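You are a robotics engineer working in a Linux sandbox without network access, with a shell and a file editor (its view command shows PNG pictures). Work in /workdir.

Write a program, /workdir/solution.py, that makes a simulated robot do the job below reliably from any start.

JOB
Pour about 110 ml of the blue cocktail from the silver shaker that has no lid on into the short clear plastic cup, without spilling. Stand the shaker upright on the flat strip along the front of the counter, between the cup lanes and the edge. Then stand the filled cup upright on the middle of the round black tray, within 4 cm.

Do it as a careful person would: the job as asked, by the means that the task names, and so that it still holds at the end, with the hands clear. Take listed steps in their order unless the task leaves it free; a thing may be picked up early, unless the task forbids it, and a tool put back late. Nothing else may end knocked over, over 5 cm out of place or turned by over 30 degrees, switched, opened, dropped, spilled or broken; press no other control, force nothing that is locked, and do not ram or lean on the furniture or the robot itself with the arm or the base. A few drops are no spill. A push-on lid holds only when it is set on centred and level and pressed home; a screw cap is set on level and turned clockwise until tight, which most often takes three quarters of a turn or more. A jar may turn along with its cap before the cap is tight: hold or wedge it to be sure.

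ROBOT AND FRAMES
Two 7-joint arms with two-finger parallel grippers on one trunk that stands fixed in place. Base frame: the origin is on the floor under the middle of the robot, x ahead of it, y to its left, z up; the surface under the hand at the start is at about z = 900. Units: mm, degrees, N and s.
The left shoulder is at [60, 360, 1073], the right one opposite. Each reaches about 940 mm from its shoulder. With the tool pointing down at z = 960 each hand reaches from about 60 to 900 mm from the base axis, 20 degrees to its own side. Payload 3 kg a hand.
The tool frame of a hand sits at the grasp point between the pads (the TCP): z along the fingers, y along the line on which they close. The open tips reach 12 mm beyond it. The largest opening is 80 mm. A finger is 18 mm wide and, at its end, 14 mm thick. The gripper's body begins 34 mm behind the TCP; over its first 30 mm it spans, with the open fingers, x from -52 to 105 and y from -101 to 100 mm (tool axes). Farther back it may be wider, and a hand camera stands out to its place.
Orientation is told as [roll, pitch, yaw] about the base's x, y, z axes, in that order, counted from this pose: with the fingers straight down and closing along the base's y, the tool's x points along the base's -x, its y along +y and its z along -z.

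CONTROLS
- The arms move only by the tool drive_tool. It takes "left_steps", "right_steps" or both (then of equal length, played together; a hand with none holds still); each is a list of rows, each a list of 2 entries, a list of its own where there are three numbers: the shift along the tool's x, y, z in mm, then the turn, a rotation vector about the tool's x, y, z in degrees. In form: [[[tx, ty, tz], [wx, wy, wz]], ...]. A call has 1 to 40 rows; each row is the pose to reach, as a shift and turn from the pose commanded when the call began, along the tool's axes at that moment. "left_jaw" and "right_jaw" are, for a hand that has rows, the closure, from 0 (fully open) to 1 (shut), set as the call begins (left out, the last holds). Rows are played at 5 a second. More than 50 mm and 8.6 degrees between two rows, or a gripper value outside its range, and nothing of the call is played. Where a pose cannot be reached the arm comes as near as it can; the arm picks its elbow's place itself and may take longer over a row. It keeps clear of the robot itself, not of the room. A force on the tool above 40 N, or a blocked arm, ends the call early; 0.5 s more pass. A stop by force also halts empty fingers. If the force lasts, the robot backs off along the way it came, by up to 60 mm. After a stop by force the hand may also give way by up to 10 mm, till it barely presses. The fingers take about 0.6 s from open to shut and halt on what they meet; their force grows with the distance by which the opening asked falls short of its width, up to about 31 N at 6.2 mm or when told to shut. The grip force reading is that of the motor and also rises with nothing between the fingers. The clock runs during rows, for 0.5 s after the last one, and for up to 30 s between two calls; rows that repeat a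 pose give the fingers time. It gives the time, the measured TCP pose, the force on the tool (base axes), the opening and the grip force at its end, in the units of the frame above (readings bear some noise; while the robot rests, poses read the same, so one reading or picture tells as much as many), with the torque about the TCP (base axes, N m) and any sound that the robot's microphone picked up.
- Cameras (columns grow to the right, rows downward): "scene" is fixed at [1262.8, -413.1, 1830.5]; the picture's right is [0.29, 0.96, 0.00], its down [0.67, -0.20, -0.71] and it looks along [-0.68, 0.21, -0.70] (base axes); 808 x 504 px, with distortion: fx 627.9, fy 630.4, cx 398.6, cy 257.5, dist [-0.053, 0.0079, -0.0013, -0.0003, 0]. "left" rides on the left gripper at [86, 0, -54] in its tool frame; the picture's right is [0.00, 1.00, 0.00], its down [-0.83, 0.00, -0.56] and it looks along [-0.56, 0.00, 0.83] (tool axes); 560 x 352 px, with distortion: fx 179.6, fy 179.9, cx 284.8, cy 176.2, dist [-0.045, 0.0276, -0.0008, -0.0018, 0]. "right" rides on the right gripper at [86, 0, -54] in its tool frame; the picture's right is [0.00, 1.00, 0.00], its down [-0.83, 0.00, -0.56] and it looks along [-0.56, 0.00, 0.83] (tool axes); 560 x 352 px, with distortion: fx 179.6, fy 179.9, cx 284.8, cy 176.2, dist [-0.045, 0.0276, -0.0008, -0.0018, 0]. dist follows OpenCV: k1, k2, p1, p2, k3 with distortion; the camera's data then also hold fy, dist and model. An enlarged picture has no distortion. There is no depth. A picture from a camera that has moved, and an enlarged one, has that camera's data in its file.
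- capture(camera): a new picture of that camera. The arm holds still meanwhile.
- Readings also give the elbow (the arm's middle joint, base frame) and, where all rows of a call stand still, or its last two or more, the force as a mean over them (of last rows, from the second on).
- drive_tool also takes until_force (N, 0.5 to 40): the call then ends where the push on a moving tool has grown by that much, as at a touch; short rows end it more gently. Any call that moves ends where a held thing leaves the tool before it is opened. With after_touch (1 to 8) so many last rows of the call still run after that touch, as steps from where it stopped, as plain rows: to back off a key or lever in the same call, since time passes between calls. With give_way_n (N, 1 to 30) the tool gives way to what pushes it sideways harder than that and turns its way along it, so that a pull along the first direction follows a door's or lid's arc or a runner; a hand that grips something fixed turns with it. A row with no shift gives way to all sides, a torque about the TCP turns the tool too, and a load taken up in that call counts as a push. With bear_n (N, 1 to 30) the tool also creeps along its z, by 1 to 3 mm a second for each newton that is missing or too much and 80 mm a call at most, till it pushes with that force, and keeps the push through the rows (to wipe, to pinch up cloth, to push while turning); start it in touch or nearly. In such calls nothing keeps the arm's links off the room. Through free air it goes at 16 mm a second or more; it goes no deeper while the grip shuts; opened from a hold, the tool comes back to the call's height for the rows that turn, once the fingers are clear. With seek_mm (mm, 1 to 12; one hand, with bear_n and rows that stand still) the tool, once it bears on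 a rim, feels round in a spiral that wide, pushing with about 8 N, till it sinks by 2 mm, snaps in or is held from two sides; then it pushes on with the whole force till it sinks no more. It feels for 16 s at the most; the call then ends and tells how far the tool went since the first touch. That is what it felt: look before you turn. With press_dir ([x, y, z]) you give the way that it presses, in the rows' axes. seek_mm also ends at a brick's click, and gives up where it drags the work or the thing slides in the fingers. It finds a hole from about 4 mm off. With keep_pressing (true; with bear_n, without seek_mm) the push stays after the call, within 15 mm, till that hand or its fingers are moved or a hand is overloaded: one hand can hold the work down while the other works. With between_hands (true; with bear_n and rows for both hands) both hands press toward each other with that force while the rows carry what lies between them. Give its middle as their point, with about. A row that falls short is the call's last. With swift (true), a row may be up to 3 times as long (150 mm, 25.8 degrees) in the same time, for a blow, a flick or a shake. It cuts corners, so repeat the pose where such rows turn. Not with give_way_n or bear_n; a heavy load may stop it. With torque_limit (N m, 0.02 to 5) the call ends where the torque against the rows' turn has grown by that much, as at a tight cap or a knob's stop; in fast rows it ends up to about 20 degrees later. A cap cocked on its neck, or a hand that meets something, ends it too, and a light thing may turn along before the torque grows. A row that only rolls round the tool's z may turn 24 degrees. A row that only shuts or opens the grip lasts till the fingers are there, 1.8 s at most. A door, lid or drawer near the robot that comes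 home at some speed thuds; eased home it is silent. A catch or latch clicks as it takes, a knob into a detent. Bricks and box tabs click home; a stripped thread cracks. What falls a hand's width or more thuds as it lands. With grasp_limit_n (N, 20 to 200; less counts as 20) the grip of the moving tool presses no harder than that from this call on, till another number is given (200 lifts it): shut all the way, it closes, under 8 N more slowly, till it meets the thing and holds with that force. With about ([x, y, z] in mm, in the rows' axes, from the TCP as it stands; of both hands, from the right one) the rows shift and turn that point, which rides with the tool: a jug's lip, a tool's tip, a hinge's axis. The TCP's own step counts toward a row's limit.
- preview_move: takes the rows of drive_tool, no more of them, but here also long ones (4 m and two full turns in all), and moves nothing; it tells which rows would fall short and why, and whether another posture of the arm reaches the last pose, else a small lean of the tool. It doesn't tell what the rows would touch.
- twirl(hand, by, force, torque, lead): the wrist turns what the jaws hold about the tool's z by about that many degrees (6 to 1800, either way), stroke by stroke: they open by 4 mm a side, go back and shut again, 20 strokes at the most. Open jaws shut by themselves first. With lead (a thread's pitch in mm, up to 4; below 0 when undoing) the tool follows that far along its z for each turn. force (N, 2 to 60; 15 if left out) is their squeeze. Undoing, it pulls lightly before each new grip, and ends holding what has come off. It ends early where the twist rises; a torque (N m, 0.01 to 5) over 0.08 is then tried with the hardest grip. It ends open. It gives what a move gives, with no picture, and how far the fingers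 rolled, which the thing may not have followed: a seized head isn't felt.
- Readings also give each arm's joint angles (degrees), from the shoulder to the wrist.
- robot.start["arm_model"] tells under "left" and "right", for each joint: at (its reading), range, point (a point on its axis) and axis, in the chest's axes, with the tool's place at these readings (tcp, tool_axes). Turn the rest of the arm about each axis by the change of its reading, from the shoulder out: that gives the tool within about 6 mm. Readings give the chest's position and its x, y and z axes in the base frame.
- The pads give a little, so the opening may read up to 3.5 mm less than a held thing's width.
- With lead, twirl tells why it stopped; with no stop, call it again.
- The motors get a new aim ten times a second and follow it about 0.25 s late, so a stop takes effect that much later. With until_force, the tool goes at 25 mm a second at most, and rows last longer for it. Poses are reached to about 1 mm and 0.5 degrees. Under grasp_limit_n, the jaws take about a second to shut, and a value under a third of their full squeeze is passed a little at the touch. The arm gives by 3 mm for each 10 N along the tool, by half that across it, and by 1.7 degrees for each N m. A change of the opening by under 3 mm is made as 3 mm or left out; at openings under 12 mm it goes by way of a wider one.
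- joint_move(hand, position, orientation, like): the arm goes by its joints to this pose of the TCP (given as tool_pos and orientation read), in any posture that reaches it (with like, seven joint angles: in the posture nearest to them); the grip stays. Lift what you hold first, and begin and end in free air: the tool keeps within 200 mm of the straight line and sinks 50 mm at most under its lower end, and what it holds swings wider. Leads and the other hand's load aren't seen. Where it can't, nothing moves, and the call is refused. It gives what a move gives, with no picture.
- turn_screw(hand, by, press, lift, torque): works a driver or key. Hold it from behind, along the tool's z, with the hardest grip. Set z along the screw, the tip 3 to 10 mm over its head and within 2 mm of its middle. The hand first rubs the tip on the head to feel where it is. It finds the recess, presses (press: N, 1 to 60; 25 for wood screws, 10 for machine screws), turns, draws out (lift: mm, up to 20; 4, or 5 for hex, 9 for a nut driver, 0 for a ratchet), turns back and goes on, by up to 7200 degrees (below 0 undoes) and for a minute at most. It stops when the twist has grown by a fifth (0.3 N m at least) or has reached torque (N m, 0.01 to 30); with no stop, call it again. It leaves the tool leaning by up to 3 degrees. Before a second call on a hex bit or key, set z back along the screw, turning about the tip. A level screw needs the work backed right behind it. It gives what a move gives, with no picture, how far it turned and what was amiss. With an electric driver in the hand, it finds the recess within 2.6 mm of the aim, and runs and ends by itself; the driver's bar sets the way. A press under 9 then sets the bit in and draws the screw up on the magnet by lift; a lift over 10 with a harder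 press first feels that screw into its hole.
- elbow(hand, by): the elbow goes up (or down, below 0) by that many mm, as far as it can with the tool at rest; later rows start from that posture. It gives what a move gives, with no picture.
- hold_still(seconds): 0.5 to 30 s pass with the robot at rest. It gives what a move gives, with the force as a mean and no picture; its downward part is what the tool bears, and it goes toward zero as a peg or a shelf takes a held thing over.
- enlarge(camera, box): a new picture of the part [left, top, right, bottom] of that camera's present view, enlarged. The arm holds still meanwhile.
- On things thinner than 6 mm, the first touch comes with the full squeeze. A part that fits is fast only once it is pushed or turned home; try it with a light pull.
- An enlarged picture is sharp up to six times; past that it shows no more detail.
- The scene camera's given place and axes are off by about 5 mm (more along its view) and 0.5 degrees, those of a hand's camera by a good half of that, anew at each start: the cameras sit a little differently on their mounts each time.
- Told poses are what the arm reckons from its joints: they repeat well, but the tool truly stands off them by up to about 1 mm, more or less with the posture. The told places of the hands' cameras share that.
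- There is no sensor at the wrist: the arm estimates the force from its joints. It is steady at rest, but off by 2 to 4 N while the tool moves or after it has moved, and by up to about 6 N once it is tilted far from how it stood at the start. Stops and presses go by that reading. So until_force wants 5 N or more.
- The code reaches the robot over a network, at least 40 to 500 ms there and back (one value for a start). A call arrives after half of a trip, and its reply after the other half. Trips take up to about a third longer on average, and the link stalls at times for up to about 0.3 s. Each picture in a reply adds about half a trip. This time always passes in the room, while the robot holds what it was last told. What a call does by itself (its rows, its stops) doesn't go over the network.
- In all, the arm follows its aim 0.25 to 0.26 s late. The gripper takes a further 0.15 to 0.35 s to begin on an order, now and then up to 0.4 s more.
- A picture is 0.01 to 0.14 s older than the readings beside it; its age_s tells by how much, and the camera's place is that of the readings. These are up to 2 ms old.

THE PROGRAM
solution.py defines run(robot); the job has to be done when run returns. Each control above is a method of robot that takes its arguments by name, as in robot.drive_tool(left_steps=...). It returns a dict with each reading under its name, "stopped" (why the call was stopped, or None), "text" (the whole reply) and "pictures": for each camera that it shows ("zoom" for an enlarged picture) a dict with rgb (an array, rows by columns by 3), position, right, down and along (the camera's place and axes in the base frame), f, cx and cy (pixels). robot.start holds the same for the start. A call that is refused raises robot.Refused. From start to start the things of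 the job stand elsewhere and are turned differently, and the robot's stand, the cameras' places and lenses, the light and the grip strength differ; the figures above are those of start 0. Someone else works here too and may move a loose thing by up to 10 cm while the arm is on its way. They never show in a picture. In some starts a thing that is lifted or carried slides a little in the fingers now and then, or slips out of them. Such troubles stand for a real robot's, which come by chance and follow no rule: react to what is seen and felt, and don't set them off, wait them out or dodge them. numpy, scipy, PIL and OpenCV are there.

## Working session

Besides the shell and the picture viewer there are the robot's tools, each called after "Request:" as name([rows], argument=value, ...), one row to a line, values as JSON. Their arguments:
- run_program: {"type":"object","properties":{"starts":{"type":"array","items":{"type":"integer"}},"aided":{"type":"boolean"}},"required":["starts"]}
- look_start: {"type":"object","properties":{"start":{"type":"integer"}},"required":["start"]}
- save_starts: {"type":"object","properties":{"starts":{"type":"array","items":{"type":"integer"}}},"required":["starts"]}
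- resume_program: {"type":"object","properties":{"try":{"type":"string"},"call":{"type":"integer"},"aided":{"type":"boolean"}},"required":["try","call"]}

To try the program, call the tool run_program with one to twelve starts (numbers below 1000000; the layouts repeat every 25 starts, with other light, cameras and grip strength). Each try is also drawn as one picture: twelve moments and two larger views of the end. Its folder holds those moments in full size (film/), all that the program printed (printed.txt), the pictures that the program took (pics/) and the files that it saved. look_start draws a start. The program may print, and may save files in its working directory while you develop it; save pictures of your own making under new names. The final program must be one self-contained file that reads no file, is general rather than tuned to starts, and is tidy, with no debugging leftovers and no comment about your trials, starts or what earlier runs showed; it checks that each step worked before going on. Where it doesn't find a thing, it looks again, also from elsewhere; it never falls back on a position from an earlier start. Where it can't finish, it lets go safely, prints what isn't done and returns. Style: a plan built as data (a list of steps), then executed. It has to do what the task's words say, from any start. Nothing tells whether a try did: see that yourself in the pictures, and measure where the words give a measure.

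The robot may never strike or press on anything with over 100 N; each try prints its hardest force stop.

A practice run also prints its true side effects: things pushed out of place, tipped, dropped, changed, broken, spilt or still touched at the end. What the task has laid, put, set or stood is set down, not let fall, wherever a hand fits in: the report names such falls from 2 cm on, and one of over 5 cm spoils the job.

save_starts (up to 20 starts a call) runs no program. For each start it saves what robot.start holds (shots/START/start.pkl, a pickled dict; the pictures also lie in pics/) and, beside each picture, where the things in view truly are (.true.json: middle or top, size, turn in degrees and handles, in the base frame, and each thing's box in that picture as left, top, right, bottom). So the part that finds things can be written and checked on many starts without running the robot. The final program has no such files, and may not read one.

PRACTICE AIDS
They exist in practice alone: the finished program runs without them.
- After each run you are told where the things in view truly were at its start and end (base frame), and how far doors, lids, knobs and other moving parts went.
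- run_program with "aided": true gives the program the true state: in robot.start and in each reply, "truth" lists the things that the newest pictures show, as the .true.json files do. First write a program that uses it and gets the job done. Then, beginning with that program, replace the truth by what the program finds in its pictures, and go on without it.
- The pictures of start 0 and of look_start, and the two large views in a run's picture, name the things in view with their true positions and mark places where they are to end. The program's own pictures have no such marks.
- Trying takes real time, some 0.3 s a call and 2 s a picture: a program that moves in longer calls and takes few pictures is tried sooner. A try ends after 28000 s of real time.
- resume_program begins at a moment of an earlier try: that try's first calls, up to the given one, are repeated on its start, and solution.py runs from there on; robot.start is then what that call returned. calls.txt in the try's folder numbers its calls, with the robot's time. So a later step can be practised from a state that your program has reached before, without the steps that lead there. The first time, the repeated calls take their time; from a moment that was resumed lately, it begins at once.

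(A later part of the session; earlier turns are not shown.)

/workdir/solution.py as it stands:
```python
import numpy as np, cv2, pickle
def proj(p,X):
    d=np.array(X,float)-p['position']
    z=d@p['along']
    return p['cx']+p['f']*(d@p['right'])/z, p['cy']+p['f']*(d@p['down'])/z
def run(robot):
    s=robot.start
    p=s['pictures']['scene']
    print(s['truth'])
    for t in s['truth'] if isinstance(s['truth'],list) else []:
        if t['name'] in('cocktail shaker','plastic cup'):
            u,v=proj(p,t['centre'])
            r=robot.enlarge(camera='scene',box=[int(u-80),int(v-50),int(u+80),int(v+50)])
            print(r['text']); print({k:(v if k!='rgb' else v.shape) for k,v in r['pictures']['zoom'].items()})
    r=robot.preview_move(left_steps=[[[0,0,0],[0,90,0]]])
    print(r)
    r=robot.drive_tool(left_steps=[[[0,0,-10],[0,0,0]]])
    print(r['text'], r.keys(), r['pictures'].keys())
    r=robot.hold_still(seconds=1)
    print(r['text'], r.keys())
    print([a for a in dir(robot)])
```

Request:
run_program(starts=[16], aided=true)

```text
start 16: the program ran to its end; ended at 5 s after 5 calls; force stops 0; side effects: none; picture: runs/003_start16/film.png
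truly, at the start (base frame, mm): cocktail shaker middle [360.0, 8.0, 983.0], turned -72.0 degrees; plastic cup middle [833.0, -74.0, 933.0], turned -90.0 degrees; counter front strip top [310.0, 300.0, 900.0], turned -90.0 degrees; round tray middle [412.0, -413.0, 912.0], turned -64.0 degrees; fourth cup carrier middle [820.0, 160.0, 886.0], slid to 0.0 (shut 0.0, open 319.0); third cup carrier middle [819.0, 391.0, 886.0], slid to 0.0 (shut 0.0, open 318.0); sixth cup carrier middle [875.0, -305.0, 886.0], slid to 0.0 (shut 0.0, open 377.0)
truly, at the end (base frame, mm): cocktail shaker middle [360.0, 8.0, 983.0], turned -72.0 degrees; plastic cup middle [833.0, -74.0, 933.0], turned -90.0 degrees; counter front strip top [310.0, 300.0, 900.0], turned -90.0 degrees; round tray middle [412.0, -413.0, 912.0], turned -64.0 degrees; fourth cup carrier middle [820.0, 160.0, 886.0], slid to 0.0 (shut 0.0, open 319.0); sixth cup carrier middle [875.0, -305.0, 886.0], slid to 0.0 (shut 0.0, open 377.0); third cup carrier middle [819.0, 391.0, 886.0], slid to 0.0 (shut 0.0, open 318.0)
truly, parts that move: fourth cup carrier slides from 0 (shut) to 319 (open) mm: 0 at the start, 0 to 0 on the way, 0 at the end; third cup carrier slides from 0 (shut) to 318 (open) mm: 0 at the start, 0 to 0 on the way, 0 at the end; sixth cup carrier slides from 0 (shut) to 377 (open) mm: 0 at the start, 0 to 0 on the way, 0 at the end
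right_contact_force: [0.1, 0.0, 0.0]
right_wrist_torque: [-0.02, -0.02, 0.02]
right_width: 80.0
right_grip_force: 0.0
right_joint angles: [2.2, -5.5, 1.1, 103.2, 0.2, 82.2, 3.4]
right_elbow: [112.0, -356.0, 1395.1]
left joints allow a turn about the tool's z of: [220.0, -100.0]
chest position: [0.2, -0.0, 1073.0]
chest axes: [[1.0, 0.0, -0.0001], [0.0, 1.0, 0.0], [0.0001, 0.0, 1.0]] dict_keys(['stopped', 'text', 'time_s', 'left_tool_pos', 'left_orientation', 'left_contact_force', 'left_wrist_torque', 'left_width', 'left_grip_force', 'left_joint angles', 'left_elbow', 'right_tool_pos', 'right_orientation', 'right_contact_force', 'right_wrist_torque', 'right_width', 'right_grip_force', 'right_joint angles', 'right_elbow', "left joints allow a turn about the tool's z of", 'chest position', 'chest axes', 'truth', 'pictures']) dict_keys([])
time_s: 4.4
left_tool_pos: [642.5, 234.1, 1255.3]
left_orientation: [0.0, 0.0, 0.0]
left_contact_force: [0.1, -0.2, -0.7]
left_mean force: [0.13, -0.14, -0.6]
left_wrist_torque: [0.0, 0.09, 0.01]
left_width: 80.0
left_grip_force: 0.0
left_joint angles: [7.5, 7.9, 5.3, 81.4, -0.7, 90.7, 12.6]
left_elbow: [182.9, 335.8, 1375.0]
right_tool_pos: [590.6, -328.4, 1218.9]
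right_orientation: [0.1, -0.1, -0.1]
right_contact_force: [0.0, 0.0, 0.1]
right_mean force: [-0.03, 0.02, 0.06]
right_wrist_torque: [-0.01, 0.02, -0.01]
right_width: 80.0
right_grip_force: 0.0
right_joint angles: [2.2, -5.5, 1.1, 103.2, 0.2, 82.2, 3.4]
right_elbow: [112.0, -356.0, 1395.1]
chest position: [0.1, -0.0, 1073.0]
chest axes: [[1.0, 0.0, 0.0], [0.0, 1.0, 0.0], [0.0, 0.0, 1.0]] dict_keys(['stopped', 'text', 'time_s', 'left_tool_pos', 'left_orientation', 'left_contact_force', 'left_mean force', 'left_wrist_torque', 'left_width', 'left_grip_force', 'left_joint angles', 'left_elbow', 'right_tool_pos', 'right_orientation', 'right_contact_force', 'right_mean force', 'right_wrist_torque', 'right_width', 'right_grip_force', 'right_joint angles', 'right_elbow', 'chest position', 'chest axes', 'truth', 'pictures'])
['Refused', '__class__', '__delattr__', '__dict__', '__dir__', '__doc__', '__eq__', '__firstlineno__', '__format__', '__ge__', '__getattr__', '__getattribute__', '__getstate__', '__gt__', '__hash__', '__init__', '__init_subclass__', '__le__', '__lt__', '__module__', '__ne__', '__new__', '__reduce__', '__reduce_ex__', '__repr__', '__setattr__', '__sizeof__', '__static_attributes__', '__str__', '__subclasshook__', '__weakref__', '_answer', '_n', 'start']
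```

```bash
cd /workdir; ls -R runs/003_start16; cut -c1-600 runs/003_start16/printed.txt | head -60; cat runs/003_start16/calls.txt
```

```text
runs/003_start16:
calls.txt
film
film.png
pics
printed.txt
solution.py

runs/003_start16/film:
00_0s.png
01_0s.png
02_0s.png
03_0s.png
04_0s.png
05_0s.png
06_5s.png
07_5s.png
08_5s.png
09_5s.png
10_5s.png
11_5s.png

runs/003_start16/pics:
000_left.json
000_left.png
000_right.json
000_right.png
000_scene.json
000_scene.png
001_zoom.json
001_zoom.png
002_zoom.json
002_zoom.png
[{'name': 'cocktail shaker', 'centre': [360.0, 8.0, 983.0], 'size': [84.0, 82.0, 165.0], 'yaw': -72.0, 'tilt': 0, 'foot_top_z': [900.0, 1065.0]}, {'name': 'plastic cup', 'centre': [833.0, -74.0, 933.0], 'size': [82.0, 80.0, 75.0], 'yaw': -90.0, 'tilt': 0, 'foot_top_z': [895.0, 970.0]}, {'name': 'counter front strip', 'top': [310.0, 300.0, 900.0], 'size': [1900.0, 240.0], 'yaw': -90.0}, {'name': 'round tray', 'centre': [412.0, -413.0, 912.0], 'size': [350.0, 350.0, 24.0], 'yaw': -64.0, 'tilt': 0, 'foot_top_z': [900.0, 924.0]}, {'name': 'fourth cup carrier', 'centre': [820.0, 160.0, 886.0], 'mov
5.04 times; it has an f, cx and cy of its own
{'position': array([1354.2, -520.2, 1632.9]), 'right': array([0.3769, 0.9263, 0.    ]), 'down': array([ 0.508 , -0.2067, -0.8362]), 'along': array([-0.7745,  0.3152, -0.5485]), 'f': 3294.8, 'cx': 113.8, 'cy': 436.8, 'age_s': 0.109, 'rgb': (507, 808, 3)}
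4.95 times; it has an f, cx and cy of its own
{'position': array([1354.2, -520.2, 1632.9]), 'right': array([0.3769, 0.9263, 0.    ]), 'down': array([ 0.508 , -0.2067, -0.8362]), 'along': array([-0.7745,  0.3152, -0.5485]), 'f': 3240.2, 'cx': -359.1, 'cy': -546.9, 'age_s': 0.103, 'rgb': (507, 808, 3)}
{'stopped': None, 'text': 'left hand would fall short: row 1 (row 1: the arm is stretched; short by 1.0 mm and 65.0 degrees; no clear posture reaches the last pose from here)', 'left hand would fall short': 'row 1 (row 1: the arm is stretched; short by 1.0 mm and 65.0 degrees; no clear posture reaches the last pose from here)', 'truth': [{'name': 'cocktail shaker', 'centre': [360.0, 8.0, 983.0], 'size': [84.0, 82.0, 165.0], 'yaw': -72.0, 'tilt': 0, 'foot_top_z': [900.0, 1065.0]}, {'name': 'plastic cup', 'centre': [833.0, -74.0, 933.0], 'size': [82.0, 80.0, 75.0], 'yaw': -90.0, 'tilt': 0, 'foot
time_s: 2.5
left_tool_pos: [642.5, 234.1, 1255.4]
left_orientation: [0.0, 0.0, -0.1]
left_contact_force: [0.2, -0.2, -0.7]
left_wrist_torque: [0.02, 0.09, 0.0]
left_width: 80.0
left_grip_force: 0.0
left_joint angles: [7.5, 7.9, 5.3, 81.4, -0.7, 90.7, 12.6]
left_elbow: [182.9, 335.8, 1375.0]
right_tool_pos: [590.6, -328.4, 1218.9]
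right_orientation: [0.1, -0.1, -0.1]
right_contact_force: [0.1, 0.0, 0.0]
right_wrist_torque: [-0.02, -0.02, 0.02]
right_width: 80.0
right_grip_force: 0.0
right_joint angles: [2.2, -5.5, 1.1, 103.2, 0.2, 82.2, 3.4]
right_elbow: [112.0, -356.0, 1395.1]
left joints allow a turn about the tool's z of: [220.0, -100.0]
chest position: [0.2, -0.0, 1073.0]
chest axes: [[1.0, 0.0, -0.0001], [0.0, 1.0, 0.0], [0.0001, 0.0, 1.0]] dict_keys(['stopped', 'text', 'time_s', 'left_tool_pos', 'left_orientation', 'left_contact_force', 'left_wrist_torque', 'left_width', 'left_grip_force', 'left_joint angles', 'left_elbow', 'right_tool_pos', 'right_orientation', 'right_contact_force', 'right_wrist_torque', 'right_width', 'right_grip_force', 'right_joint angles', 'right_elbow', "left joints allow a turn about the tool's z of", 'chest position', 'chest axes', 'truth', 'pictures']) dict_keys([])
time_s: 4.4
left_tool_pos: [642.5, 234.1, 1255.3]
left_orientation: [0.0, 0.0, 0.0]
left_contact_force: [0.1, -0.2, -0.7]
left_mean force: [0.13, -0.14, -0.6]
left_wrist_torque: [0.0, 0.09, 0.01]
left_width: 80.0
left_grip_force: 0.0
left_joint angles: [7.5, 7.9, 5.3, 81.4, -0.7, 90.7, 12.6]
left_elbow: [182.9, 335.8, 1375.0]
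right_tool_pos: [590.6, -328.4, 1218.9]
right_orientation: [0.1, -0.1, -0.1]
right_contact_force: [0.0, 0.0, 0.1]
right_mean force: [-0.03, 0.02, 0.06]
right_wrist_torque: [-0.01, 0.02, -0.01]
right_width: 80.0
right_grip_force: 0.0
right_joint angles: [2.2, -5.5, 1.1, 103.2, 0.2, 82.2, 3.4]
right_elbow: [112.0, -356.0, 1395.1]
chest position: [0.1, -0.0, 1073.0]
chest axes: [[1.0, 0.0, 0.0], [0.0, 1.0, 0.0], [0.0, 0.0, 1.0]] dict_keys(['stopped', 'text', 'time_s', 'left_tool_pos', 'left_orientation', 'left_contact_force', 'left_mean force', 'left_wrist_torque', 'left_width', 'left_grip_force', 'left_joint angles', 'left_elbow', 'right_tool_pos', 'right_orientation', 'right_contact_force', 'right_mean force', 'right_wrist_torque', 'right_width', 'right_grip_force', 'right_joint angles', 'right_elbow', 'chest position', 'chest axes', 'truth', 'pictures'])
['Refused', '__class__', '__delattr__', '__dict__', '__dir__', '__doc__', '__eq__', '__firstlineno__', '__format__', '__ge__', '__getattr__', '__getattribute__', '__getstate__', '__gt__', '__hash__', '__init__', '__init_subclass__', '__le__', '__lt__', '__module__', '__ne__', '__new__', '__reduce__', '__reduce_ex__', '__repr__', '__setattr__', '__sizeof__', '__static_attributes__', '__str__', '__subclasshook__', '__weakref__', '_answer', '_n', 'start']
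1 0.2 s enlarge
2 0.8 s enlarge
3 1.4 s preview_move
4 2.5 s drive_tool
5 4.4 s hold_still
```

View /workdir/runs/003_start16/pics/001_zoom.png

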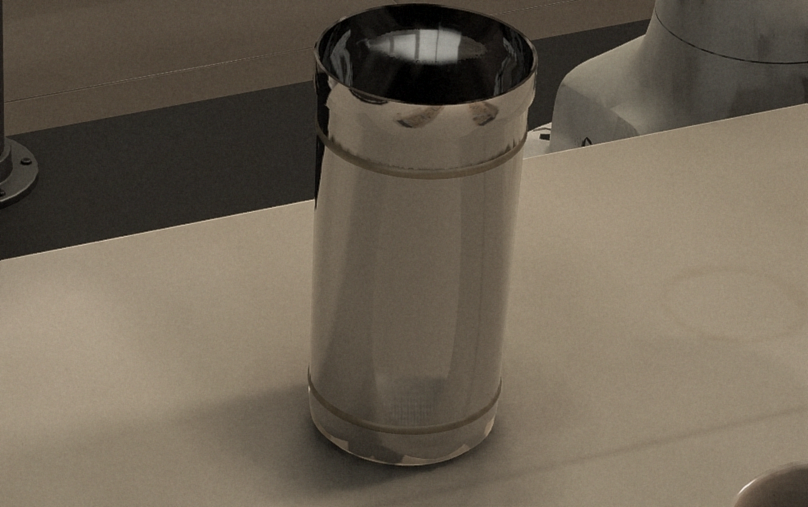

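View /workdir/runs/003_start16/pics/002_zoom.png

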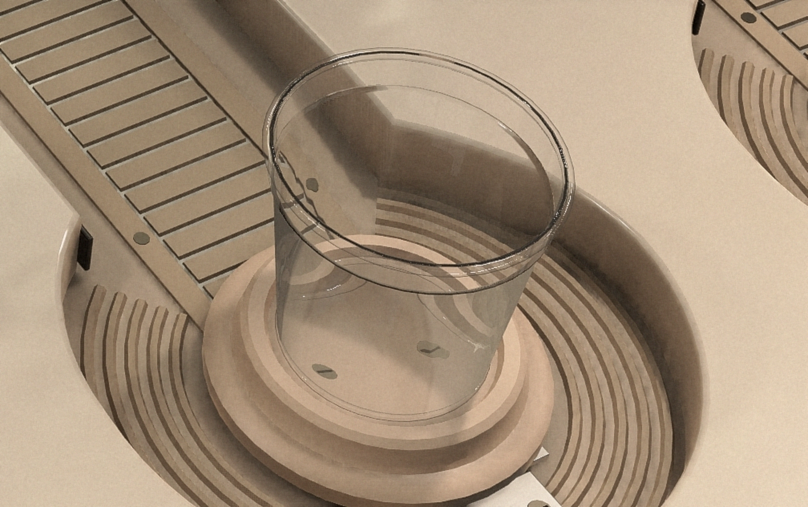

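View /workdir/runs/003_start16/film.png

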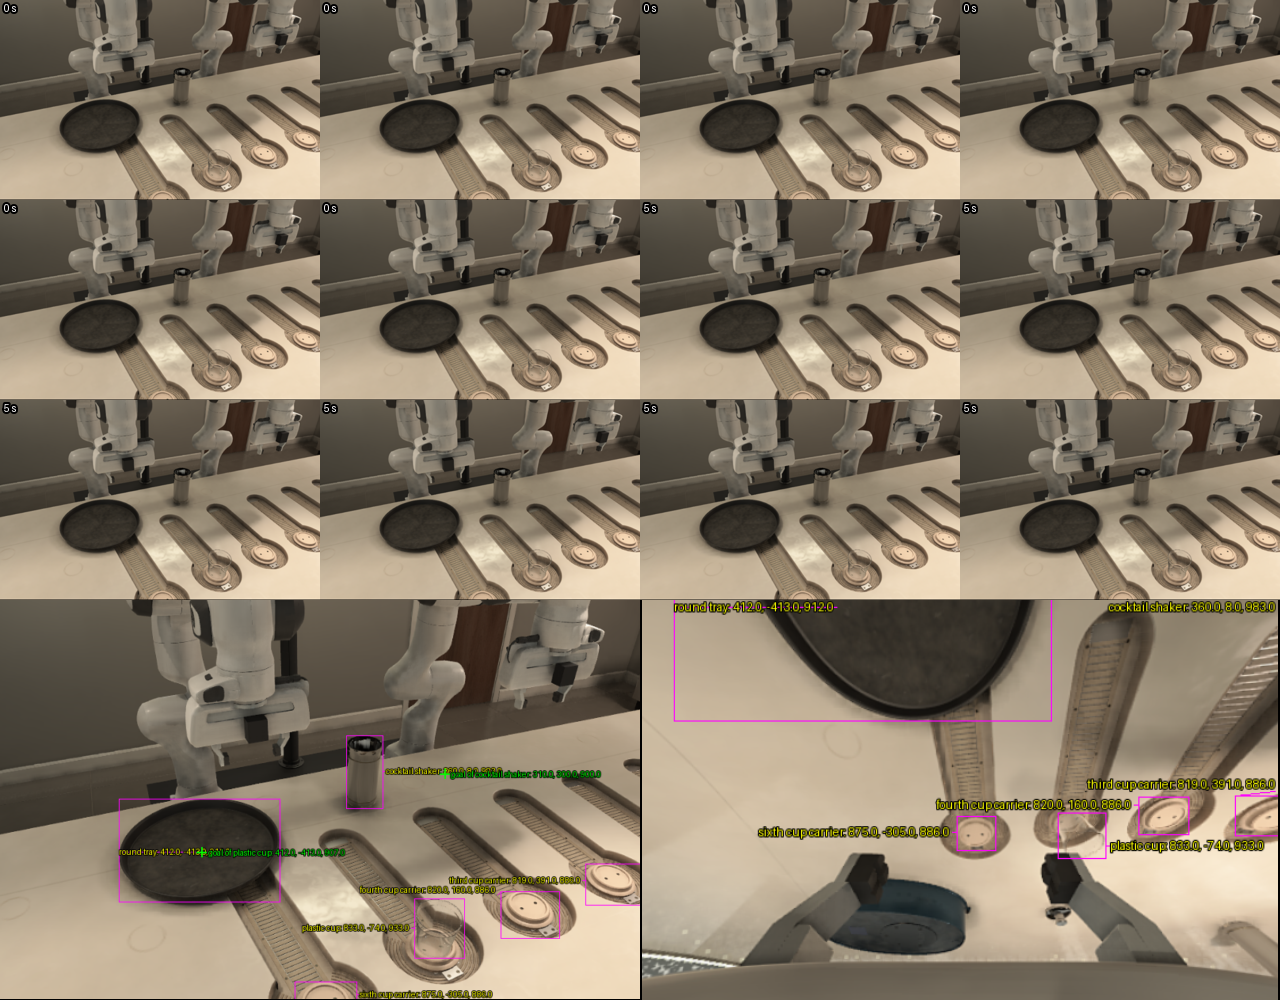

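```bash
cd /workdir; cat > tl.py <<'E'
import json,numpy as np,cv2
def load(path):
    p=json.load(open(path+'.json')); 
    for k in('position','right','down','along'): p[k]=np.array(p[k],float)
    p['rgb']=cv2.imread(path+'.png')[:,:,::-1].copy()
    return p
def proj(p,X):
    d=np.asarray(X,float)-p['position']
    z=d@p['along']; x=(d@p['right'])/z; y=(d@p['down'])/z
    if p.get('dist') is not None:
        k1,k2,p1,p2,k3=p['dist']; r2=x*x+y*y; k=1+r2*(k1+r2*(k2+r2*k3))
        x,y=x*k+2*p1*x*y+p2*(r2+2*x*x), y*k+p1*(r2+2*y*y)+2*p2*x*y
    return np.stack([p['cx']+p['f']*x,p['cy']+p.get('fy',p['f'])*y],-1)
def circ(c,r,n=72):
    a=np.linspace(0,2*np.pi,n,endpoint=False)
    return np.stack([c[0]+r*np.cos(a),c[1]+r*np.sin(a),c[2]+0*a],-1)
def side_view(p,c,rs=(-55,55),zs=(885,1080),s=5):
    c=np.array([c[0],c[1],0.]); v=c-p['position']; v[2]=0; v/=np.linalg.norm(v); t=np.array([v[1],-v[0],0])
    R,Z=np.meshgrid(np.arange(rs[0],rs[1],1/s),np.arange(zs[1],zs[0],-1/s))
    X=c+R[...,None]*t+Z[...,None]*np.array([0,0,1.])
    uv=proj(p,X).astype(np.float32)
    return cv2.remap(p['rgb'],uv[...,0],uv[...,1],cv2.INTER_CUBIC)
E
python3 - <<'E'
from tl import *
p=load('runs/003_start16/pics/001_zoom')
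a=side_view(p,(360,8),rs=(-60,60),zs=(870,1100))
q=load('runs/003_start16/pics/002_zoom')
b=side_view(q,(833,-74),rs=(-60,60),zs=(820,1050))
im=np.hstack([a,b]); im=np.clip(im*1.5,0,255).astype(np.uint8)
for x in range(0,1200,50): cv2.line(im,(x,0),(x,12),(255,0,0),1)
for y in range(0,1150,50): cv2.line(im,(0,y),(12,y),(255,0,0),1)
cv2.imwrite('pics/a.png',im[:,:,::-1])
g=cv2.GaussianBlur(a.astype(np.float32).mean(2),(0,0),1.5); gx=np.abs(np.gradient(g,axis=1))
for z in range(900,1070,10):
    r=gx[(1100-z)*5-10:(1100-z)*5+10].mean(0)
    l=np.argmax(r[30:180])+30; rr=np.argmax(r[430:570])+430
    print(z,l/5-60,rr/5-60,(rr-l)/5)
E
```

```text
900 -31.8 36.8 68.6
910 -35.4 39.0 74.4
920 -35.6 40.2 75.8
930 -37.0 39.400000000000006 76.4
940 -36.0 40.0 76.0
950 -36.0 40.0 76.0
960 -36.2 40.599999999999994 76.8
970 -36.4 41.0 77.4
980 -36.6 40.2 76.8
990 -36.6 41.599999999999994 78.2
1000 -36.8 41.0 77.8
1010 -35.4 42.0 77.4
1020 -34.6 42.2 76.8
1030 -33.8 42.400000000000006 76.2
1040 -32.6 43.400000000000006 76.0
1050 -33.4 43.0 76.4
1060 -33.4 45.2 78.6
```

View /workdir/pics/a.png

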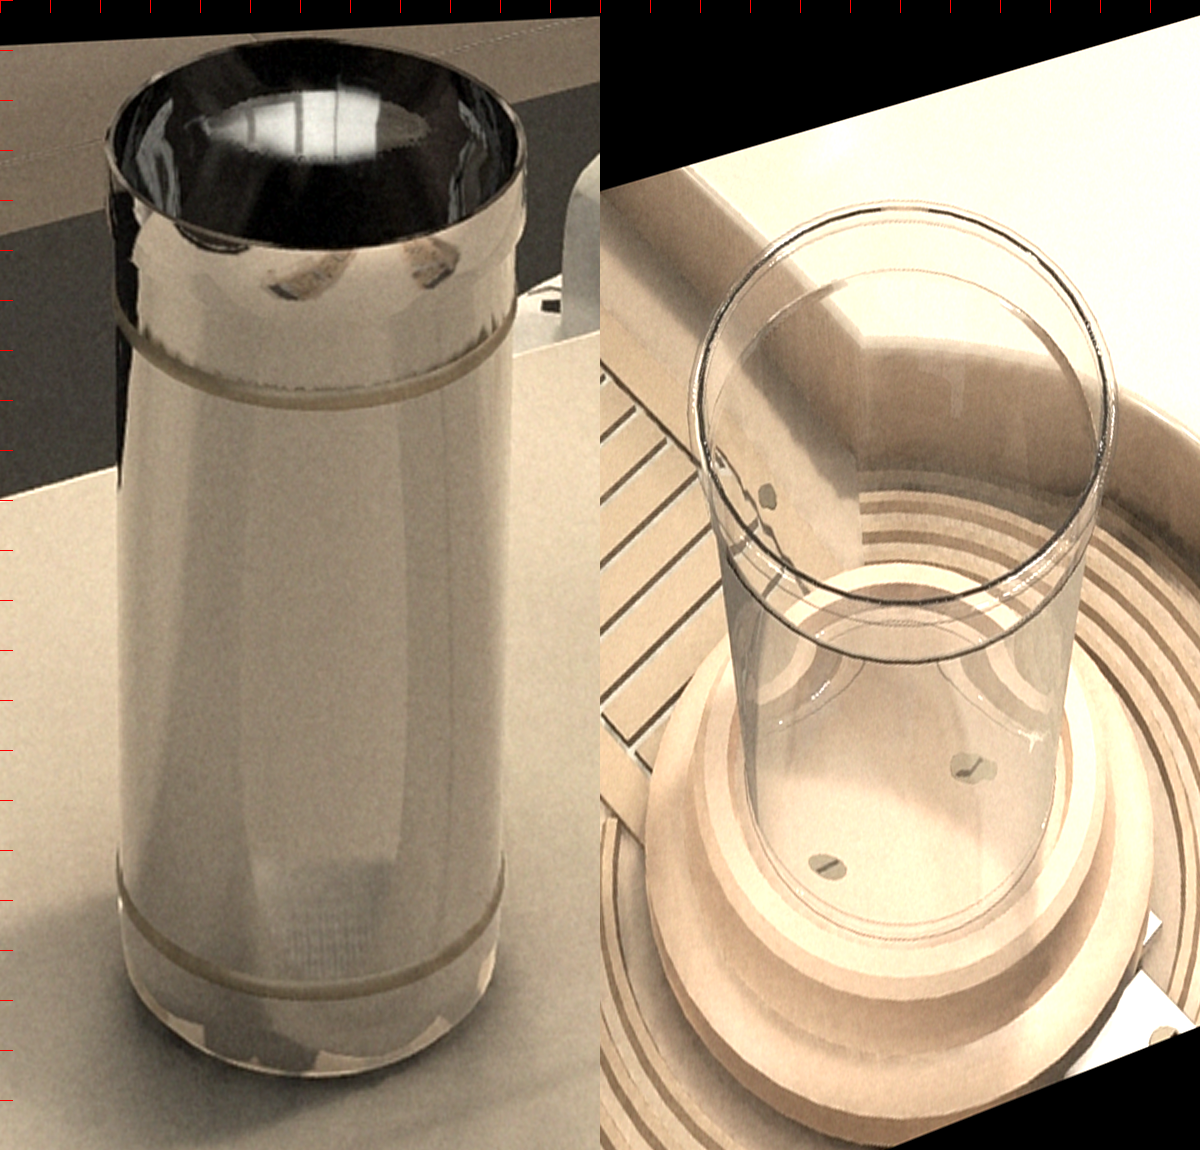

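```bash
cd /workdir; mkdir -p dev; cat > dev/lib.py <<'E'
import numpy as np, cv2, pickle, json
from scipy.spatial.transform import Rotation as Rot
np.set_printoptions(precision=2,suppress=True,linewidth=150)
R0=np.diag([-1.,1,-1]); UP=np.array([0,0,1.])
def ori2R(o): return Rot.from_euler('xyz',o,degrees=True).as_matrix()@R0
def R2ori(R):
    import warnings
    with warnings.catch_warnings():
        warnings.simplefilter('ignore')
        return Rot.from_matrix(R@R0).as_euler('xyz',degrees=True)
def rv(v): return Rot.from_rotvec(np.asarray(v,float),degrees=True).as_matrix()
def aim(yaw,dip,roll=0):
    """tool z heading yaw, dipping below level by dip, camera up"""
    return rv([0,0,yaw])@rv([0,dip-90,0])@R0@rv([0,0,roll])
def proj(p,X):
    d=np.asarray(X,float)-p['position']
    z=d@p['along']; x=(d@p['right'])/z; y=(d@p['down'])/z
    if p.get('dist') is not None:
        k1,k2,p1,p2,k3=p['dist']; r2=x*x+y*y; k=1+r2*(k1+r2*(k2+r2*k3))
        x,y=x*k+2*p1*x*y+p2*(r2+2*x*x), y*k+p1*(r2+2*y*y)+2*p2*x*y
    return np.stack([p['cx']+p['f']*x,p['cy']+p.get('fy',p['f'])*y],-1)
class B:
    def __init__(s,robot):
        s.robot=robot; s.r=robot.start; s.cams=dict(robot.start.get('pictures',{})); s.T={}; s.tr(s.r)
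    def tr(s,r):
        for t in r.get('truth',[]): s.T[t['name']]=t
    def call(s,name,**k):
        r=getattr(s.robot,name)(**k); s.tr(r)
        if 'left_tool_pos' in r: s.r=r
        for c,p in r.get('pictures',{}).items(): s.cams[c]=p
        if r.get('stopped'): print('STOPPED',name,r['stopped'])
        return r
    def pose(s,h): return np.array(s.r[h+'_tool_pos']),ori2R(s.r[h+'_orientation'])
    def show(s,h,tag=''):
        r=s.r; print(tag,'t',r['time_s'],h,r[h+'_tool_pos'],r[h+'_orientation'],'F',r.get(h+'_mean force',r[h+'_contact_force']),'T',r[h+'_wrist_torque'],'w',r[h+'_width'],r[h+'_grip_force'],'q',r[h+'_joint angles'],{k:v for k,v in r.items() if 'sound' in k or 'short' in k or 'heard' in k})
    def path(s,h,poses,**k):
        for i in range(0,len(poses),40):
            p0,Rr=s.pose(h)
            rows=[[list(map(float,Rr.T@(p-p0))),list(map(float,Rot.from_matrix(Rr.T@R).as_rotvec(degrees=True)))] for p,R in poses[i:i+40]]
            r=s.call('drive_tool',**{h+'_steps':rows},**k)
            if r['stopped']: break
        return r
    def line(s,a,b,mm=30,deg=6):
        w=Rot.from_matrix(a[1].T@b[1]).as_rotvec(degrees=True)
        n=int(max(1,np.ceil(np.linalg.norm(b[0]-a[0])/mm),np.ceil(np.linalg.norm(w)/deg)))
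        return [(a[0]+(b[0]-a[0])*t,a[1]@rv(w*t)) for t in np.arange(1,n+1)/n]
    def go(s,h,p,R=None,mm=30,deg=6,jaw=None,**k):
        a=s.pose(h); R=a[1] if R is None else R
        if jaw is not None: k[h+'_jaw']=jaw
        return s.path(h,s.line(a,(np.array(p,float),R),mm,deg),**k)
    def jaw(s,h,j,n=3,**k):
        return s.call('drive_tool',**{h+'_steps':[[[0,0,0],[0,0,0]]]*n,h+'_jaw':j},**k)
    def jm(s,h,p,R,like=None):
        k={} if like is None else dict(like=[float(x) for x in like])
        return s.call('joint_move',hand=h,position=[float(x) for x in p],orientation=[float(x) for x in R2ori(R)],**k)
    def cap(s,c): return s.call('capture',camera=c)['pictures'][c]
    def zoom(s,c,X,half,recap=False):
        if recap or c not in s.cams: s.cap(c)
        p=dict(s.cams[c])
        if c!='scene':
            t,R=s.pose(c); p.update(position=t+R@[86,0,-54],right=R@[0,1,0],down=R@[-.827,0,-.562],along=R@[-.562,0,.827])
        u,v=proj(p,X); H,W=p['rgb'].shape[:2]; hw=half*W/H
        u=min(max(u,hw),W-hw); v=min(max(v,half),H-half)
        return s.call('enlarge',camera=c,box=[int(u-hw),int(v-half),int(u+hw),int(v+half)])['pictures']['zoom']
E
cat > dev/e1.py <<'E'
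def run(robot):
    b=B(robot)
    b.go('left',[600,400,1300])
    b.go('right',[650,-300,1150],aim(0,90))
    b.zoom('scene',[650,-300,1230],95)
    b.go('right',[650,-300,1150],aim(60,90))
    b.zoom('scene',[650,-300,1230],95)
    b.go('right',[650,-300,1150],aim(0,90))
    b.go('right',[700,-250,1050],aim(15,20)); b.show('right')
    b.zoom('scene',[600,-250,1080],110)
    b.go('right',[700,-200,1050],aim(65,5)); b.show('right')
    b.zoom('scene',[660,-280,1060],110)
    b.cap('right'); b.cap('scene')
E
cat > mk.sh <<'E'
#!/bin/bash
cat /workdir/dev/lib.py /workdir/dev/$1.py > /workdir/solution.py
E
chmod +x mk.sh; ./mk.sh e1
cat > mont.py <<'E'
import sys,cv2,numpy as np
out,cols,w=sys.argv[1],int(sys.argv[2]),int(sys.argv[3])
ims=[]
for f in sys.argv[4:]:
    i=cv2.imread(f); h=int(w*.63); s=min(w/i.shape[1],h/i.shape[0]); i=cv2.resize(i,None,fx=s,fy=s,interpolation=cv2.INTER_AREA)
    c=np.zeros((h,w,3),np.uint8); c[:i.shape[0],:i.shape[1]]=i[:h,:w]
    cv2.putText(c,'/'.join(f.split('/')[-3::2])[:-4],(3,12),0,.4,(0,255,255),1); ims.append(c)
while len(ims)%cols: ims.append(ims[0]*0)
cv2.imwrite(out,np.vstack([np.hstack(ims[i:i+cols]) for i in range(0,len(ims),cols)]))
E
```

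```text
(no output)
```

Request:
run_program(starts=[16], aided=true)

```text
start 16: the program ran to its end; ended at 22 s after 12 calls; force stops 0; side effects: none; picture: runs/004_start16/film.png
truly, at the start (base frame, mm): cocktail shaker middle [360.0, 8.0, 983.0], turned -72.0 degrees; plastic cup middle [833.0, -74.0, 933.0], turned -90.0 degrees; counter front strip top [310.0, 300.0, 900.0], turned -90.0 degrees; round tray middle [412.0, -413.0, 912.0], turned -64.0 degrees; fourth cup carrier middle [820.0, 160.0, 886.0], slid to 0.0 (shut 0.0, open 319.0); third cup carrier middle [819.0, 391.0, 886.0], slid to 0.0 (shut 0.0, open 318.0); sixth cup carrier middle [875.0, -305.0, 886.0], slid to 0.0 (shut 0.0, open 377.0)
truly, at the end (base frame, mm): cocktail shaker middle [360.0, 8.0, 983.0], turned -72.0 degrees; plastic cup middle [833.0, -74.0, 933.0], turned -90.0 degrees; counter front strip top [310.0, 300.0, 900.0], turned -90.0 degrees; round tray middle [412.0, -413.0, 912.0], turned -64.0 degrees; fifth cup carrier middle [834.0, -73.0, 886.0], slid to 0.0 (shut 0.0, open 335.0); sixth cup carrier middle [875.0, -305.0, 886.0], slid to 0.0 (shut 0.0, open 377.0); fourth cup carrier middle [820.0, 160.0, 886.0], slid to 0.0 (shut 0.0, open 319.0)
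truly, parts that move: fourth cup carrier slides from 0 (shut) to 319 (open) mm: 0 at the start, 0 to 0 on the way, 0 at the end; third cup carrier slides from 0 (shut) to 318 (open) mm: 0 at the start, 0 to 0 on the way, 0 at the end; sixth cup carrier slides from 0 (shut) to 377 (open) mm: 0 at the start, 0 to 0 on the way, 0 at the end; fifth cup carrier slides from 0 (shut) to 335 (open) mm: 0 at the start, 0 to 0 on the way, 0 at the end
 t 16.9 right [700.2, -249.0, 1050.7] [-1.2, -70.2, 16.2] F [-6.5, -1.4, 1.4] T [0.07, -0.14, -0.11] w 80.0 0.0 q [89.9, 47.4, -84.4, 126.0, 147.8, 37.5, -109.5] {}
 t 20.3 right [699.7, -200.7, 1049.8] [5.7, -85.3, 59.3] F [-3.7, -1.0, 1.3] T [0.06, -0.18, -0.42] w 80.0 0.0 q [62.7, 42.4, -72.1, 121.2, 129.5, 98.1, -124.9] {}
```

```bash
cd /workdir; python3 mont.py pics/a.png 2 720 runs/004_start16/pics/*zoom.png $(ls runs/004_start16/pics/*{right,scene}.png | grep -v 000_)
```

```text
(no output)
```

View /workdir/pics/a.png

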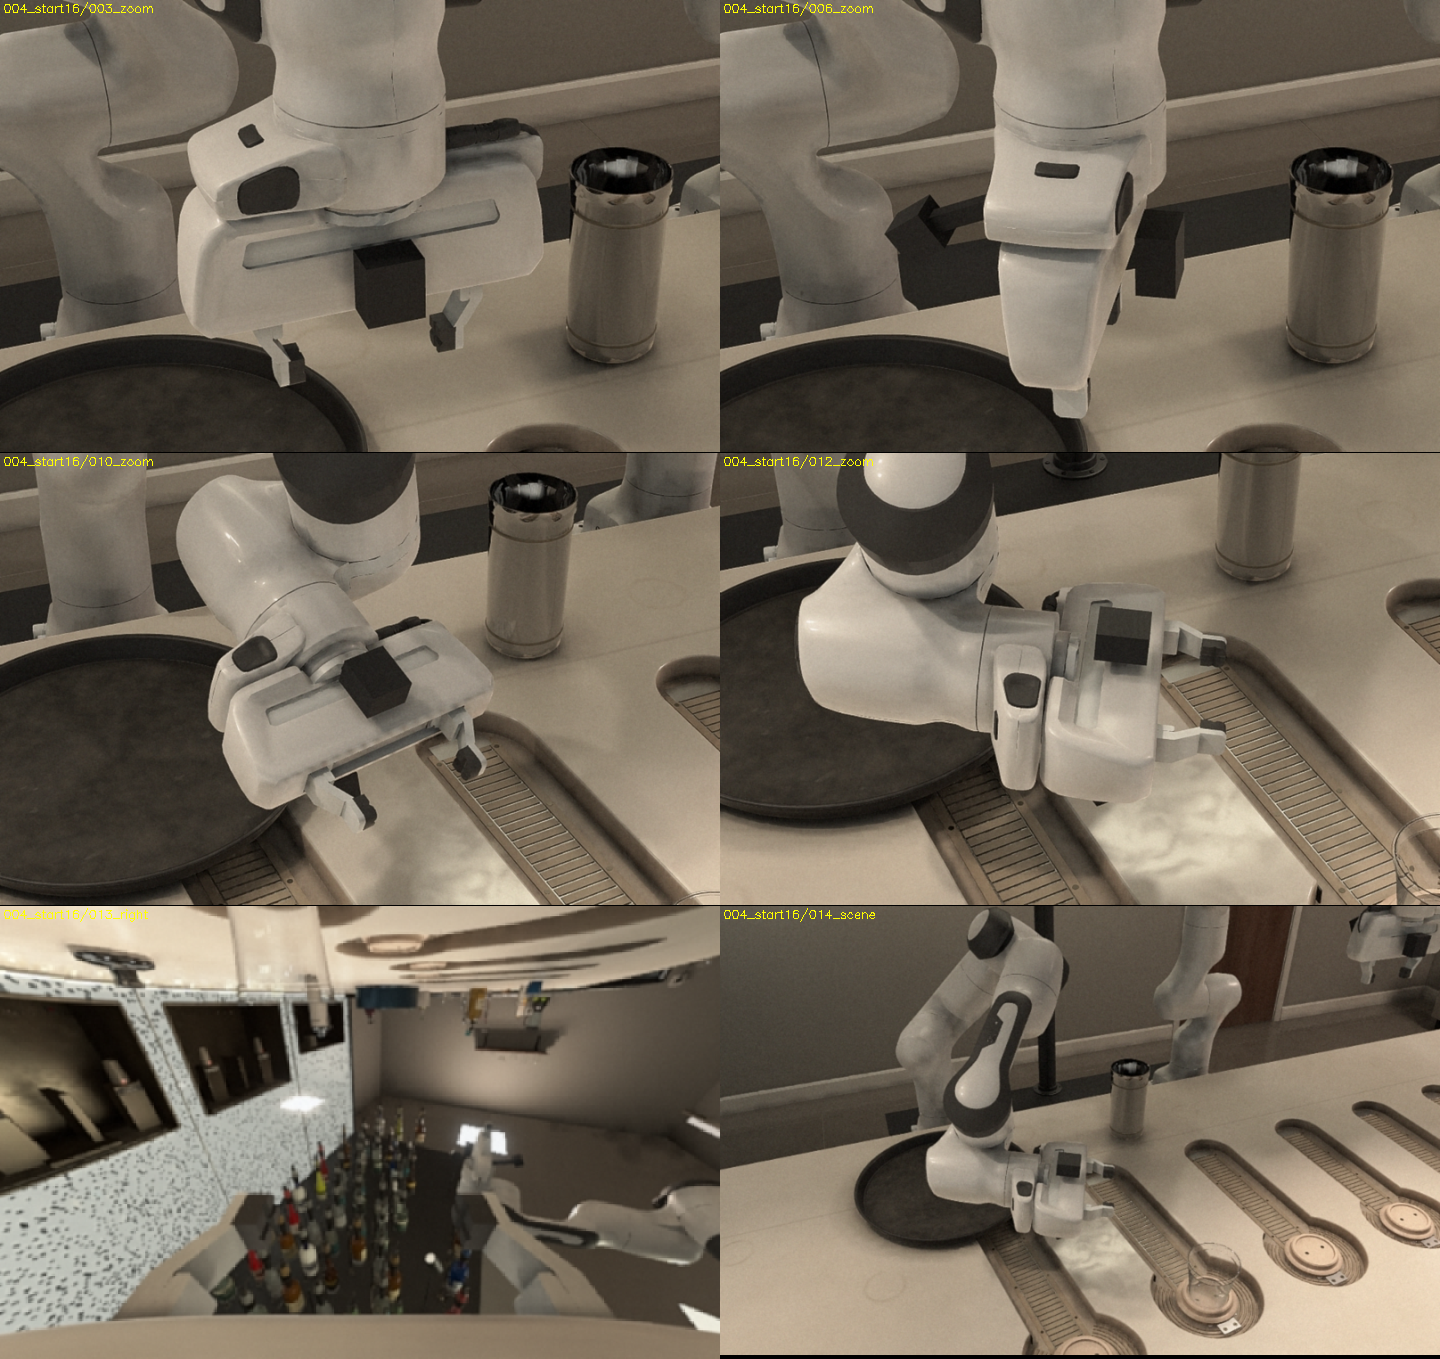

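```bash
cd /workdir; sed -i 's/dipping below level by dip, camera up/dipping below level by dip; roll 0 = camera down or behind, 180 = camera up/' dev/lib.py
cat > dev/kin.py <<'E'
import sys; sys.path.insert(0,'/workdir/dev')
from lib import *
from scipy.optimize import least_squares
class Arm:
    def __init__(s,model,chest=np.array([0,0,1073.])):
        s.at=np.array(model['at']); s.rng=np.array(model['range']); s.pt=np.array(model['point'])+chest
        s.ax=np.array(model['axis']); s.ax/=np.linalg.norm(s.ax,axis=1)[:,None]; s.tcp=np.array(model['tcp'])+chest
        s.R=Rot.from_matrix(np.array(model['tool_axes']).T).as_matrix()
    def fk(s,q):
        Rs=Rot.from_rotvec(s.ax*np.radians(q-s.at)[:,None]).as_matrix()
        R=np.eye(3); t=np.zeros(3); P=[];A=[]
        for i in range(7):
            P.append(R@s.pt[i]+t); A.append(R@s.ax[i])
            t=t+R@(s.pt[i]-Rs[i]@s.pt[i]); R=R@Rs[i]
        return R@s.tcp+t,R@s.R,np.array(P),np.array(A)
    def ik(s,p,R,q0,it=60,centre=0.0):
        q=np.array(q0,float); lo,hi=s.rng.T+[[3],[-3]]
        for k in range(it):
            t,Rc,P,A=s.fk(q)
            e=np.r_[(p-t)/300,Rot.from_matrix(R@Rc.T).as_rotvec()]
            if np.linalg.norm(e)<1e-4 and (centre==0 or k>it//2): break
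            J=np.vstack([np.cross(A,t-P).T/300,A.T])
            free=np.ones(7)
            for _ in range(3):
                Jf=J*free; Ji=Jf.T@np.linalg.inv(Jf@Jf.T+1e-3*np.eye(6))
                dq=Ji@e
                if centre and k<it//2:
                    u=(q-(lo+hi)/2)/(hi-lo)*2; dq+=(np.eye(7)-Ji@Jf)@(-centre*u**5*free)
                hit=((q<=lo)&(dq<0))|((q>=hi)&(dq>0))
                if not hit.any(): break
                free[hit]=0
            dq*=min(1,0.3/(np.abs(dq).max()+1e-9))
            q=np.clip(q+np.degrees(dq),lo,hi)
        t,Rc,P,A=s.fk(q)
        return q,np.linalg.norm(np.r_[(p-t),300*Rot.from_matrix(R@Rc.T).as_rotvec()])
    def margin(s,q): return min((q-s.rng[:,0]).min(),(s.rng[:,1]-q).min())
def arms(i=16):
    st=pickle.load(open(f'/workdir/shots/{i}/start.pkl','rb'))
    return Arm(st['arm_model']['left']),Arm(st['arm_model']['right'])
E
cat > dev/k1.py <<'E'
from kin import *
L,Rr=arms()
print(Rr.fk(np.array([62.7, 42.4, -72.1, 121.2, 129.5, 98.1, -124.9]))[:2], ori2R([5.7, -85.3, 59.3]))
rng=np.random.default_rng(0)
def sols(A,p,R,n=40):
    out=[]
    for k in range(n):
        q0=rng.uniform(*A.rng.T); q0[1]=rng.uniform(-30,70); q0[0]=rng.uniform(-90,90); q0[2]=rng.uniform(-90,90)
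        q,e=A.ik(np.array(p,float),R,q0,centre=.5)
        if e<1:
            P=A.fk(q)[2]; out.append((A.margin(q),q,P[3],P[5]))
    out.sort(key=lambda o:-o[0]); res=[]
    for o in out:
        if all(np.abs(o[1]-r[1]).max()>50 for r in res): res.append(o)
    return res[:3]
for sh in [(250,60),(470,-70),(360,0)]:
  for yaw in (-30,-60,-90):
    print(sh,yaw)
    for m,q,el,wr in sols(L,[*sh,962],aim(yaw,0,180)): print('    %.0f'%m,q.round(),el.round(),wr.round())
E
cd dev; python3 k1.py
cat > e2.py <<'E'
def run(robot):
    b=B(robot)
    b.go('left',[600,400,1300])
    c=b.cams['scene']['position']; p=np.array([800,-380,1330.]); v=c-p; v/=np.linalg.norm(v)
    yaw=np.degrees(np.arctan2(v[1],v[0])); el=np.degrees(np.arcsin(v[2]))
    R=aim(yaw,90-el); b.go('right',p,R); b.show('right'); print(v,R[:,0])
    b.zoom('scene',p-R[:,2]*25,45)
    b.cap('right')
    b.zoom('right',b.pose('right')[0],110)
    b.go('right',p,R@rv([0,0,80])); b.show('right')
    b.zoom('scene',p-R[:,2]*45+R[:,1]*25,70)
E
cd ..; ./mk.sh e2
```

```text
(array([ 699.53, -201.25, 1049.97]), array([[-0.04, -0.91,  0.42],
       [-0.07,  0.42,  0.9 ],
       [-1.  ,  0.01, -0.08]])) [[-0.04 -0.91  0.42]
 [-0.07  0.42  0.9 ]
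 [-1.    0.01 -0.08]]
(250, 60) -30
    3 [  13.  -74.   95.  171. -114.   18.   25.] [-257.  348. 1151.] [  52.  131. 1042.]
(250, 60) -60
(250, 60) -90
    3 [-77.  76.  87. 171. 102.  15. -12.] [ 207.  642. 1147.] [ 269.  267. 1048.]
    3 [103. -76. -93. 171. 102.  15. -12.] [ 207.  642. 1147.] [ 269.  267. 1048.]
(470, -70) -30
    17 [ -53.  -47.  109.  136. -147.   46.   25.] [ -29.  114. 1268.] [ 272.    2. 1042.]
    17 [ 123.   38.  -67.  138. -147.   51.   17.] [   5.  133. 1301.] [ 278.   11. 1046.]
    9 [  60.   14.   -7.  141. -155.   66.   -9.] [ 146.  231. 1360.] [ 298.   45. 1049.]
(470, -70) -60
    14 [-37.  54.  73. 137. 150.  45. -33.] [ 322.  456. 1242.] [ 408.  133. 1036.]
    13 [ 141.  -62. -105.  135.  151.   41.  -42.] [ 335.  481. 1201.] [ 417.  139. 1028.]
    5 [ 38.  13.   3. 141. 159.  66.   8.] [ 179.  263. 1361.] [ 356.  103. 1049.]
(470, -70) -90
    44 [-36.  54.  72. 130.  96.  35.  13.] [ 324.  455. 1241.] [ 451.  137. 1048.]
    42 [ 14.  20.  17. 132. 115.  71.  22.] [ 233.  292. 1341.] [ 437.  137. 1043.]
    39 [ 66.  23. -36. 134. 125.  86.  29.] [ 181.  209. 1336.] [ 427.  137. 1039.]
(360, 0) -30
    17 [ -23.  -48.   97.  157. -137.   45.   25.] [-131.  189. 1276.] [ 162.   72. 1042.]
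    11 [-149.    0. -149.  163. -146.   75.   -9.] [  96.  288. 1390.] [ 188.  116. 1049.]
    11 [  78.   -0.  -16.  163. -147.   75.  -10.] [  98.  289. 1390.] [ 188.  116. 1049.]
(360, 0) -60
    14 [ 123.  -60. -100.  159.  150.   48.  -46.] [ 282.  550. 1219.] [ 311.  211. 1023.]
    14 [-56.  58.  81. 159. 150.  49. -44.] [ 280.  544. 1229.] [ 310.  210. 1025.]
    5 [ -24.  -83.  109.  164. -159.   69.   77.] [-196.  158. 1084.] [182. 136. 981.]
(360, 0) -90
    22 [-57.  54.  83. 152. 102.  34.   1.] [ 272.  534. 1249.] [ 358.  207. 1050.]
    18 [ -3.   6.  32. 156. 117.  78.  16.] [ 164.  322. 1380.] [ 336.  207. 1047.]
    18 [ 62.   6. -32. 156. 119.  83.  18.] [ 146.  293. 1381.] [ 332.  207. 1046.]
```

Request:
run_program(starts=[16])

```text
start 16: the program ran to its end; ended at 11 s after 7 calls; force stops 0; side effects: none; picture: runs/005_start16/film.png
truly, at the start (base frame, mm): cocktail shaker middle [360.0, 8.0, 983.0], turned -72.0 degrees; plastic cup middle [833.0, -74.0, 933.0], turned -90.0 degrees; counter front strip top [310.0, 300.0, 900.0], turned -90.0 degrees; round tray middle [412.0, -413.0, 912.0], turned -64.0 degrees; fourth cup carrier middle [820.0, 160.0, 886.0], slid to 0.0 (shut 0.0, open 319.0); third cup carrier middle [819.0, 391.0, 886.0], slid to 0.0 (shut 0.0, open 318.0); sixth cup carrier middle [875.0, -305.0, 886.0], slid to 0.0 (shut 0.0, open 377.0)
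truly, at the end (base frame, mm): cocktail shaker middle [360.0, 8.0, 983.0], turned -72.0 degrees; plastic cup middle [833.0, -74.0, 933.0], turned -90.0 degrees; counter front strip top [310.0, 300.0, 900.0], turned -90.0 degrees; round tray middle [412.0, -413.0, 912.0], turned -64.0 degrees
truly, parts that move: fourth cup carrier slides from 0 (shut) to 319 (open) mm: 0 at the start, 0 to 0 on the way, 0 at the end; third cup carrier slides from 0 (shut) to 318 (open) mm: 0 at the start, 0 to 0 on the way, 0 at the end; sixth cup carrier slides from 0 (shut) to 377 (open) mm: 0 at the start, 0 to 0 on the way, 0 at the end
 t 4.8 right [800.1, -379.5, 1329.6] [-0.1, -27.7, -14.1] F [-4.4, -0.5, -0.9] T [0.08, -0.42, 0.07] w 80.0 0.0 q [1.1, 23.8, -1.5, 56.8, -6.1, 72.5, 14.4] {}
[ 0.86 -0.22  0.47] [-0.86  0.22 -0.47]
 t 10.3 right [800.1, -379.9, 1330.4] [27.9, -4.7, -95.4] F [-5.2, -0.3, -0.2] T [-0.01, -0.46, 0.16] w 80.0 0.0 q [7.3, 23.5, -10.8, 57.8, -1.8, 71.5, 92.8] {}
```

```bash
cd /workdir; ls runs/005_start16/pics/*.png; python3 - <<'E'
import sys; sys.path.insert(0,'dev')
from tl import load
from lib import *
import glob
fs=sorted(glob.glob('runs/005_start16/pics/*zoom.png'))
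def plane(p,t,R,ax,u,s=6):
    A,Bz=np.meshgrid(np.arange(*u,1/s),np.arange(-85,25,1/s))
    X=t+A[...,None]*R[:,ax]+Bz[...,None]*R[:,2]
    uv=proj(p,X).astype(np.float32); im=cv2.remap(p['rgb'],uv[...,0],uv[...,1],cv2.INTER_CUBIC)
    im=np.clip(im*1.5,0,255).astype(np.uint8)
    for x in range(0,im.shape[1],10*s): cv2.line(im,(x,0),(x,10),(255,0,0),1)
    for y in range(5*s,im.shape[0],10*s): cv2.line(im,(0,y),(10,y),(255,0,0),1)
    return im
a=plane(load(fs[0][:-4]),np.array([800.1, -379.5, 1329.6]),ori2R([-0.1, -27.7, -14.1]),1,(-70,70))
c=plane(load(fs[2][:-4]),np.array([800.1, -379.9, 1330.4]),ori2R([27.9, -4.7, -95.4]),0,(-70,120))
z=load(fs[1][:-4])['rgb']; z=cv2.resize(z,(a.shape[1],int(z.shape[0]*a.shape[1]/z.shape[1])))
top=np.hstack([a,np.vstack([z,np.zeros((a.shape[0]-z.shape[0],z.shape[1],3),np.uint8)])])
c=np.hstack([c,np.zeros((c.shape[0],top.shape[1]-c.shape[1],3),np.uint8)])
cv2.imwrite('pics/a.png',np.vstack([top,c])[:,:,::-1])
E
```

```text
runs/005_start16/pics/000_left.png
runs/005_start16/pics/000_right.png
runs/005_start16/pics/000_scene.png
runs/005_start16/pics/003_zoom.png
runs/005_start16/pics/005_right.png
runs/005_start16/pics/006_zoom.png
runs/005_start16/pics/009_zoom.png
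```

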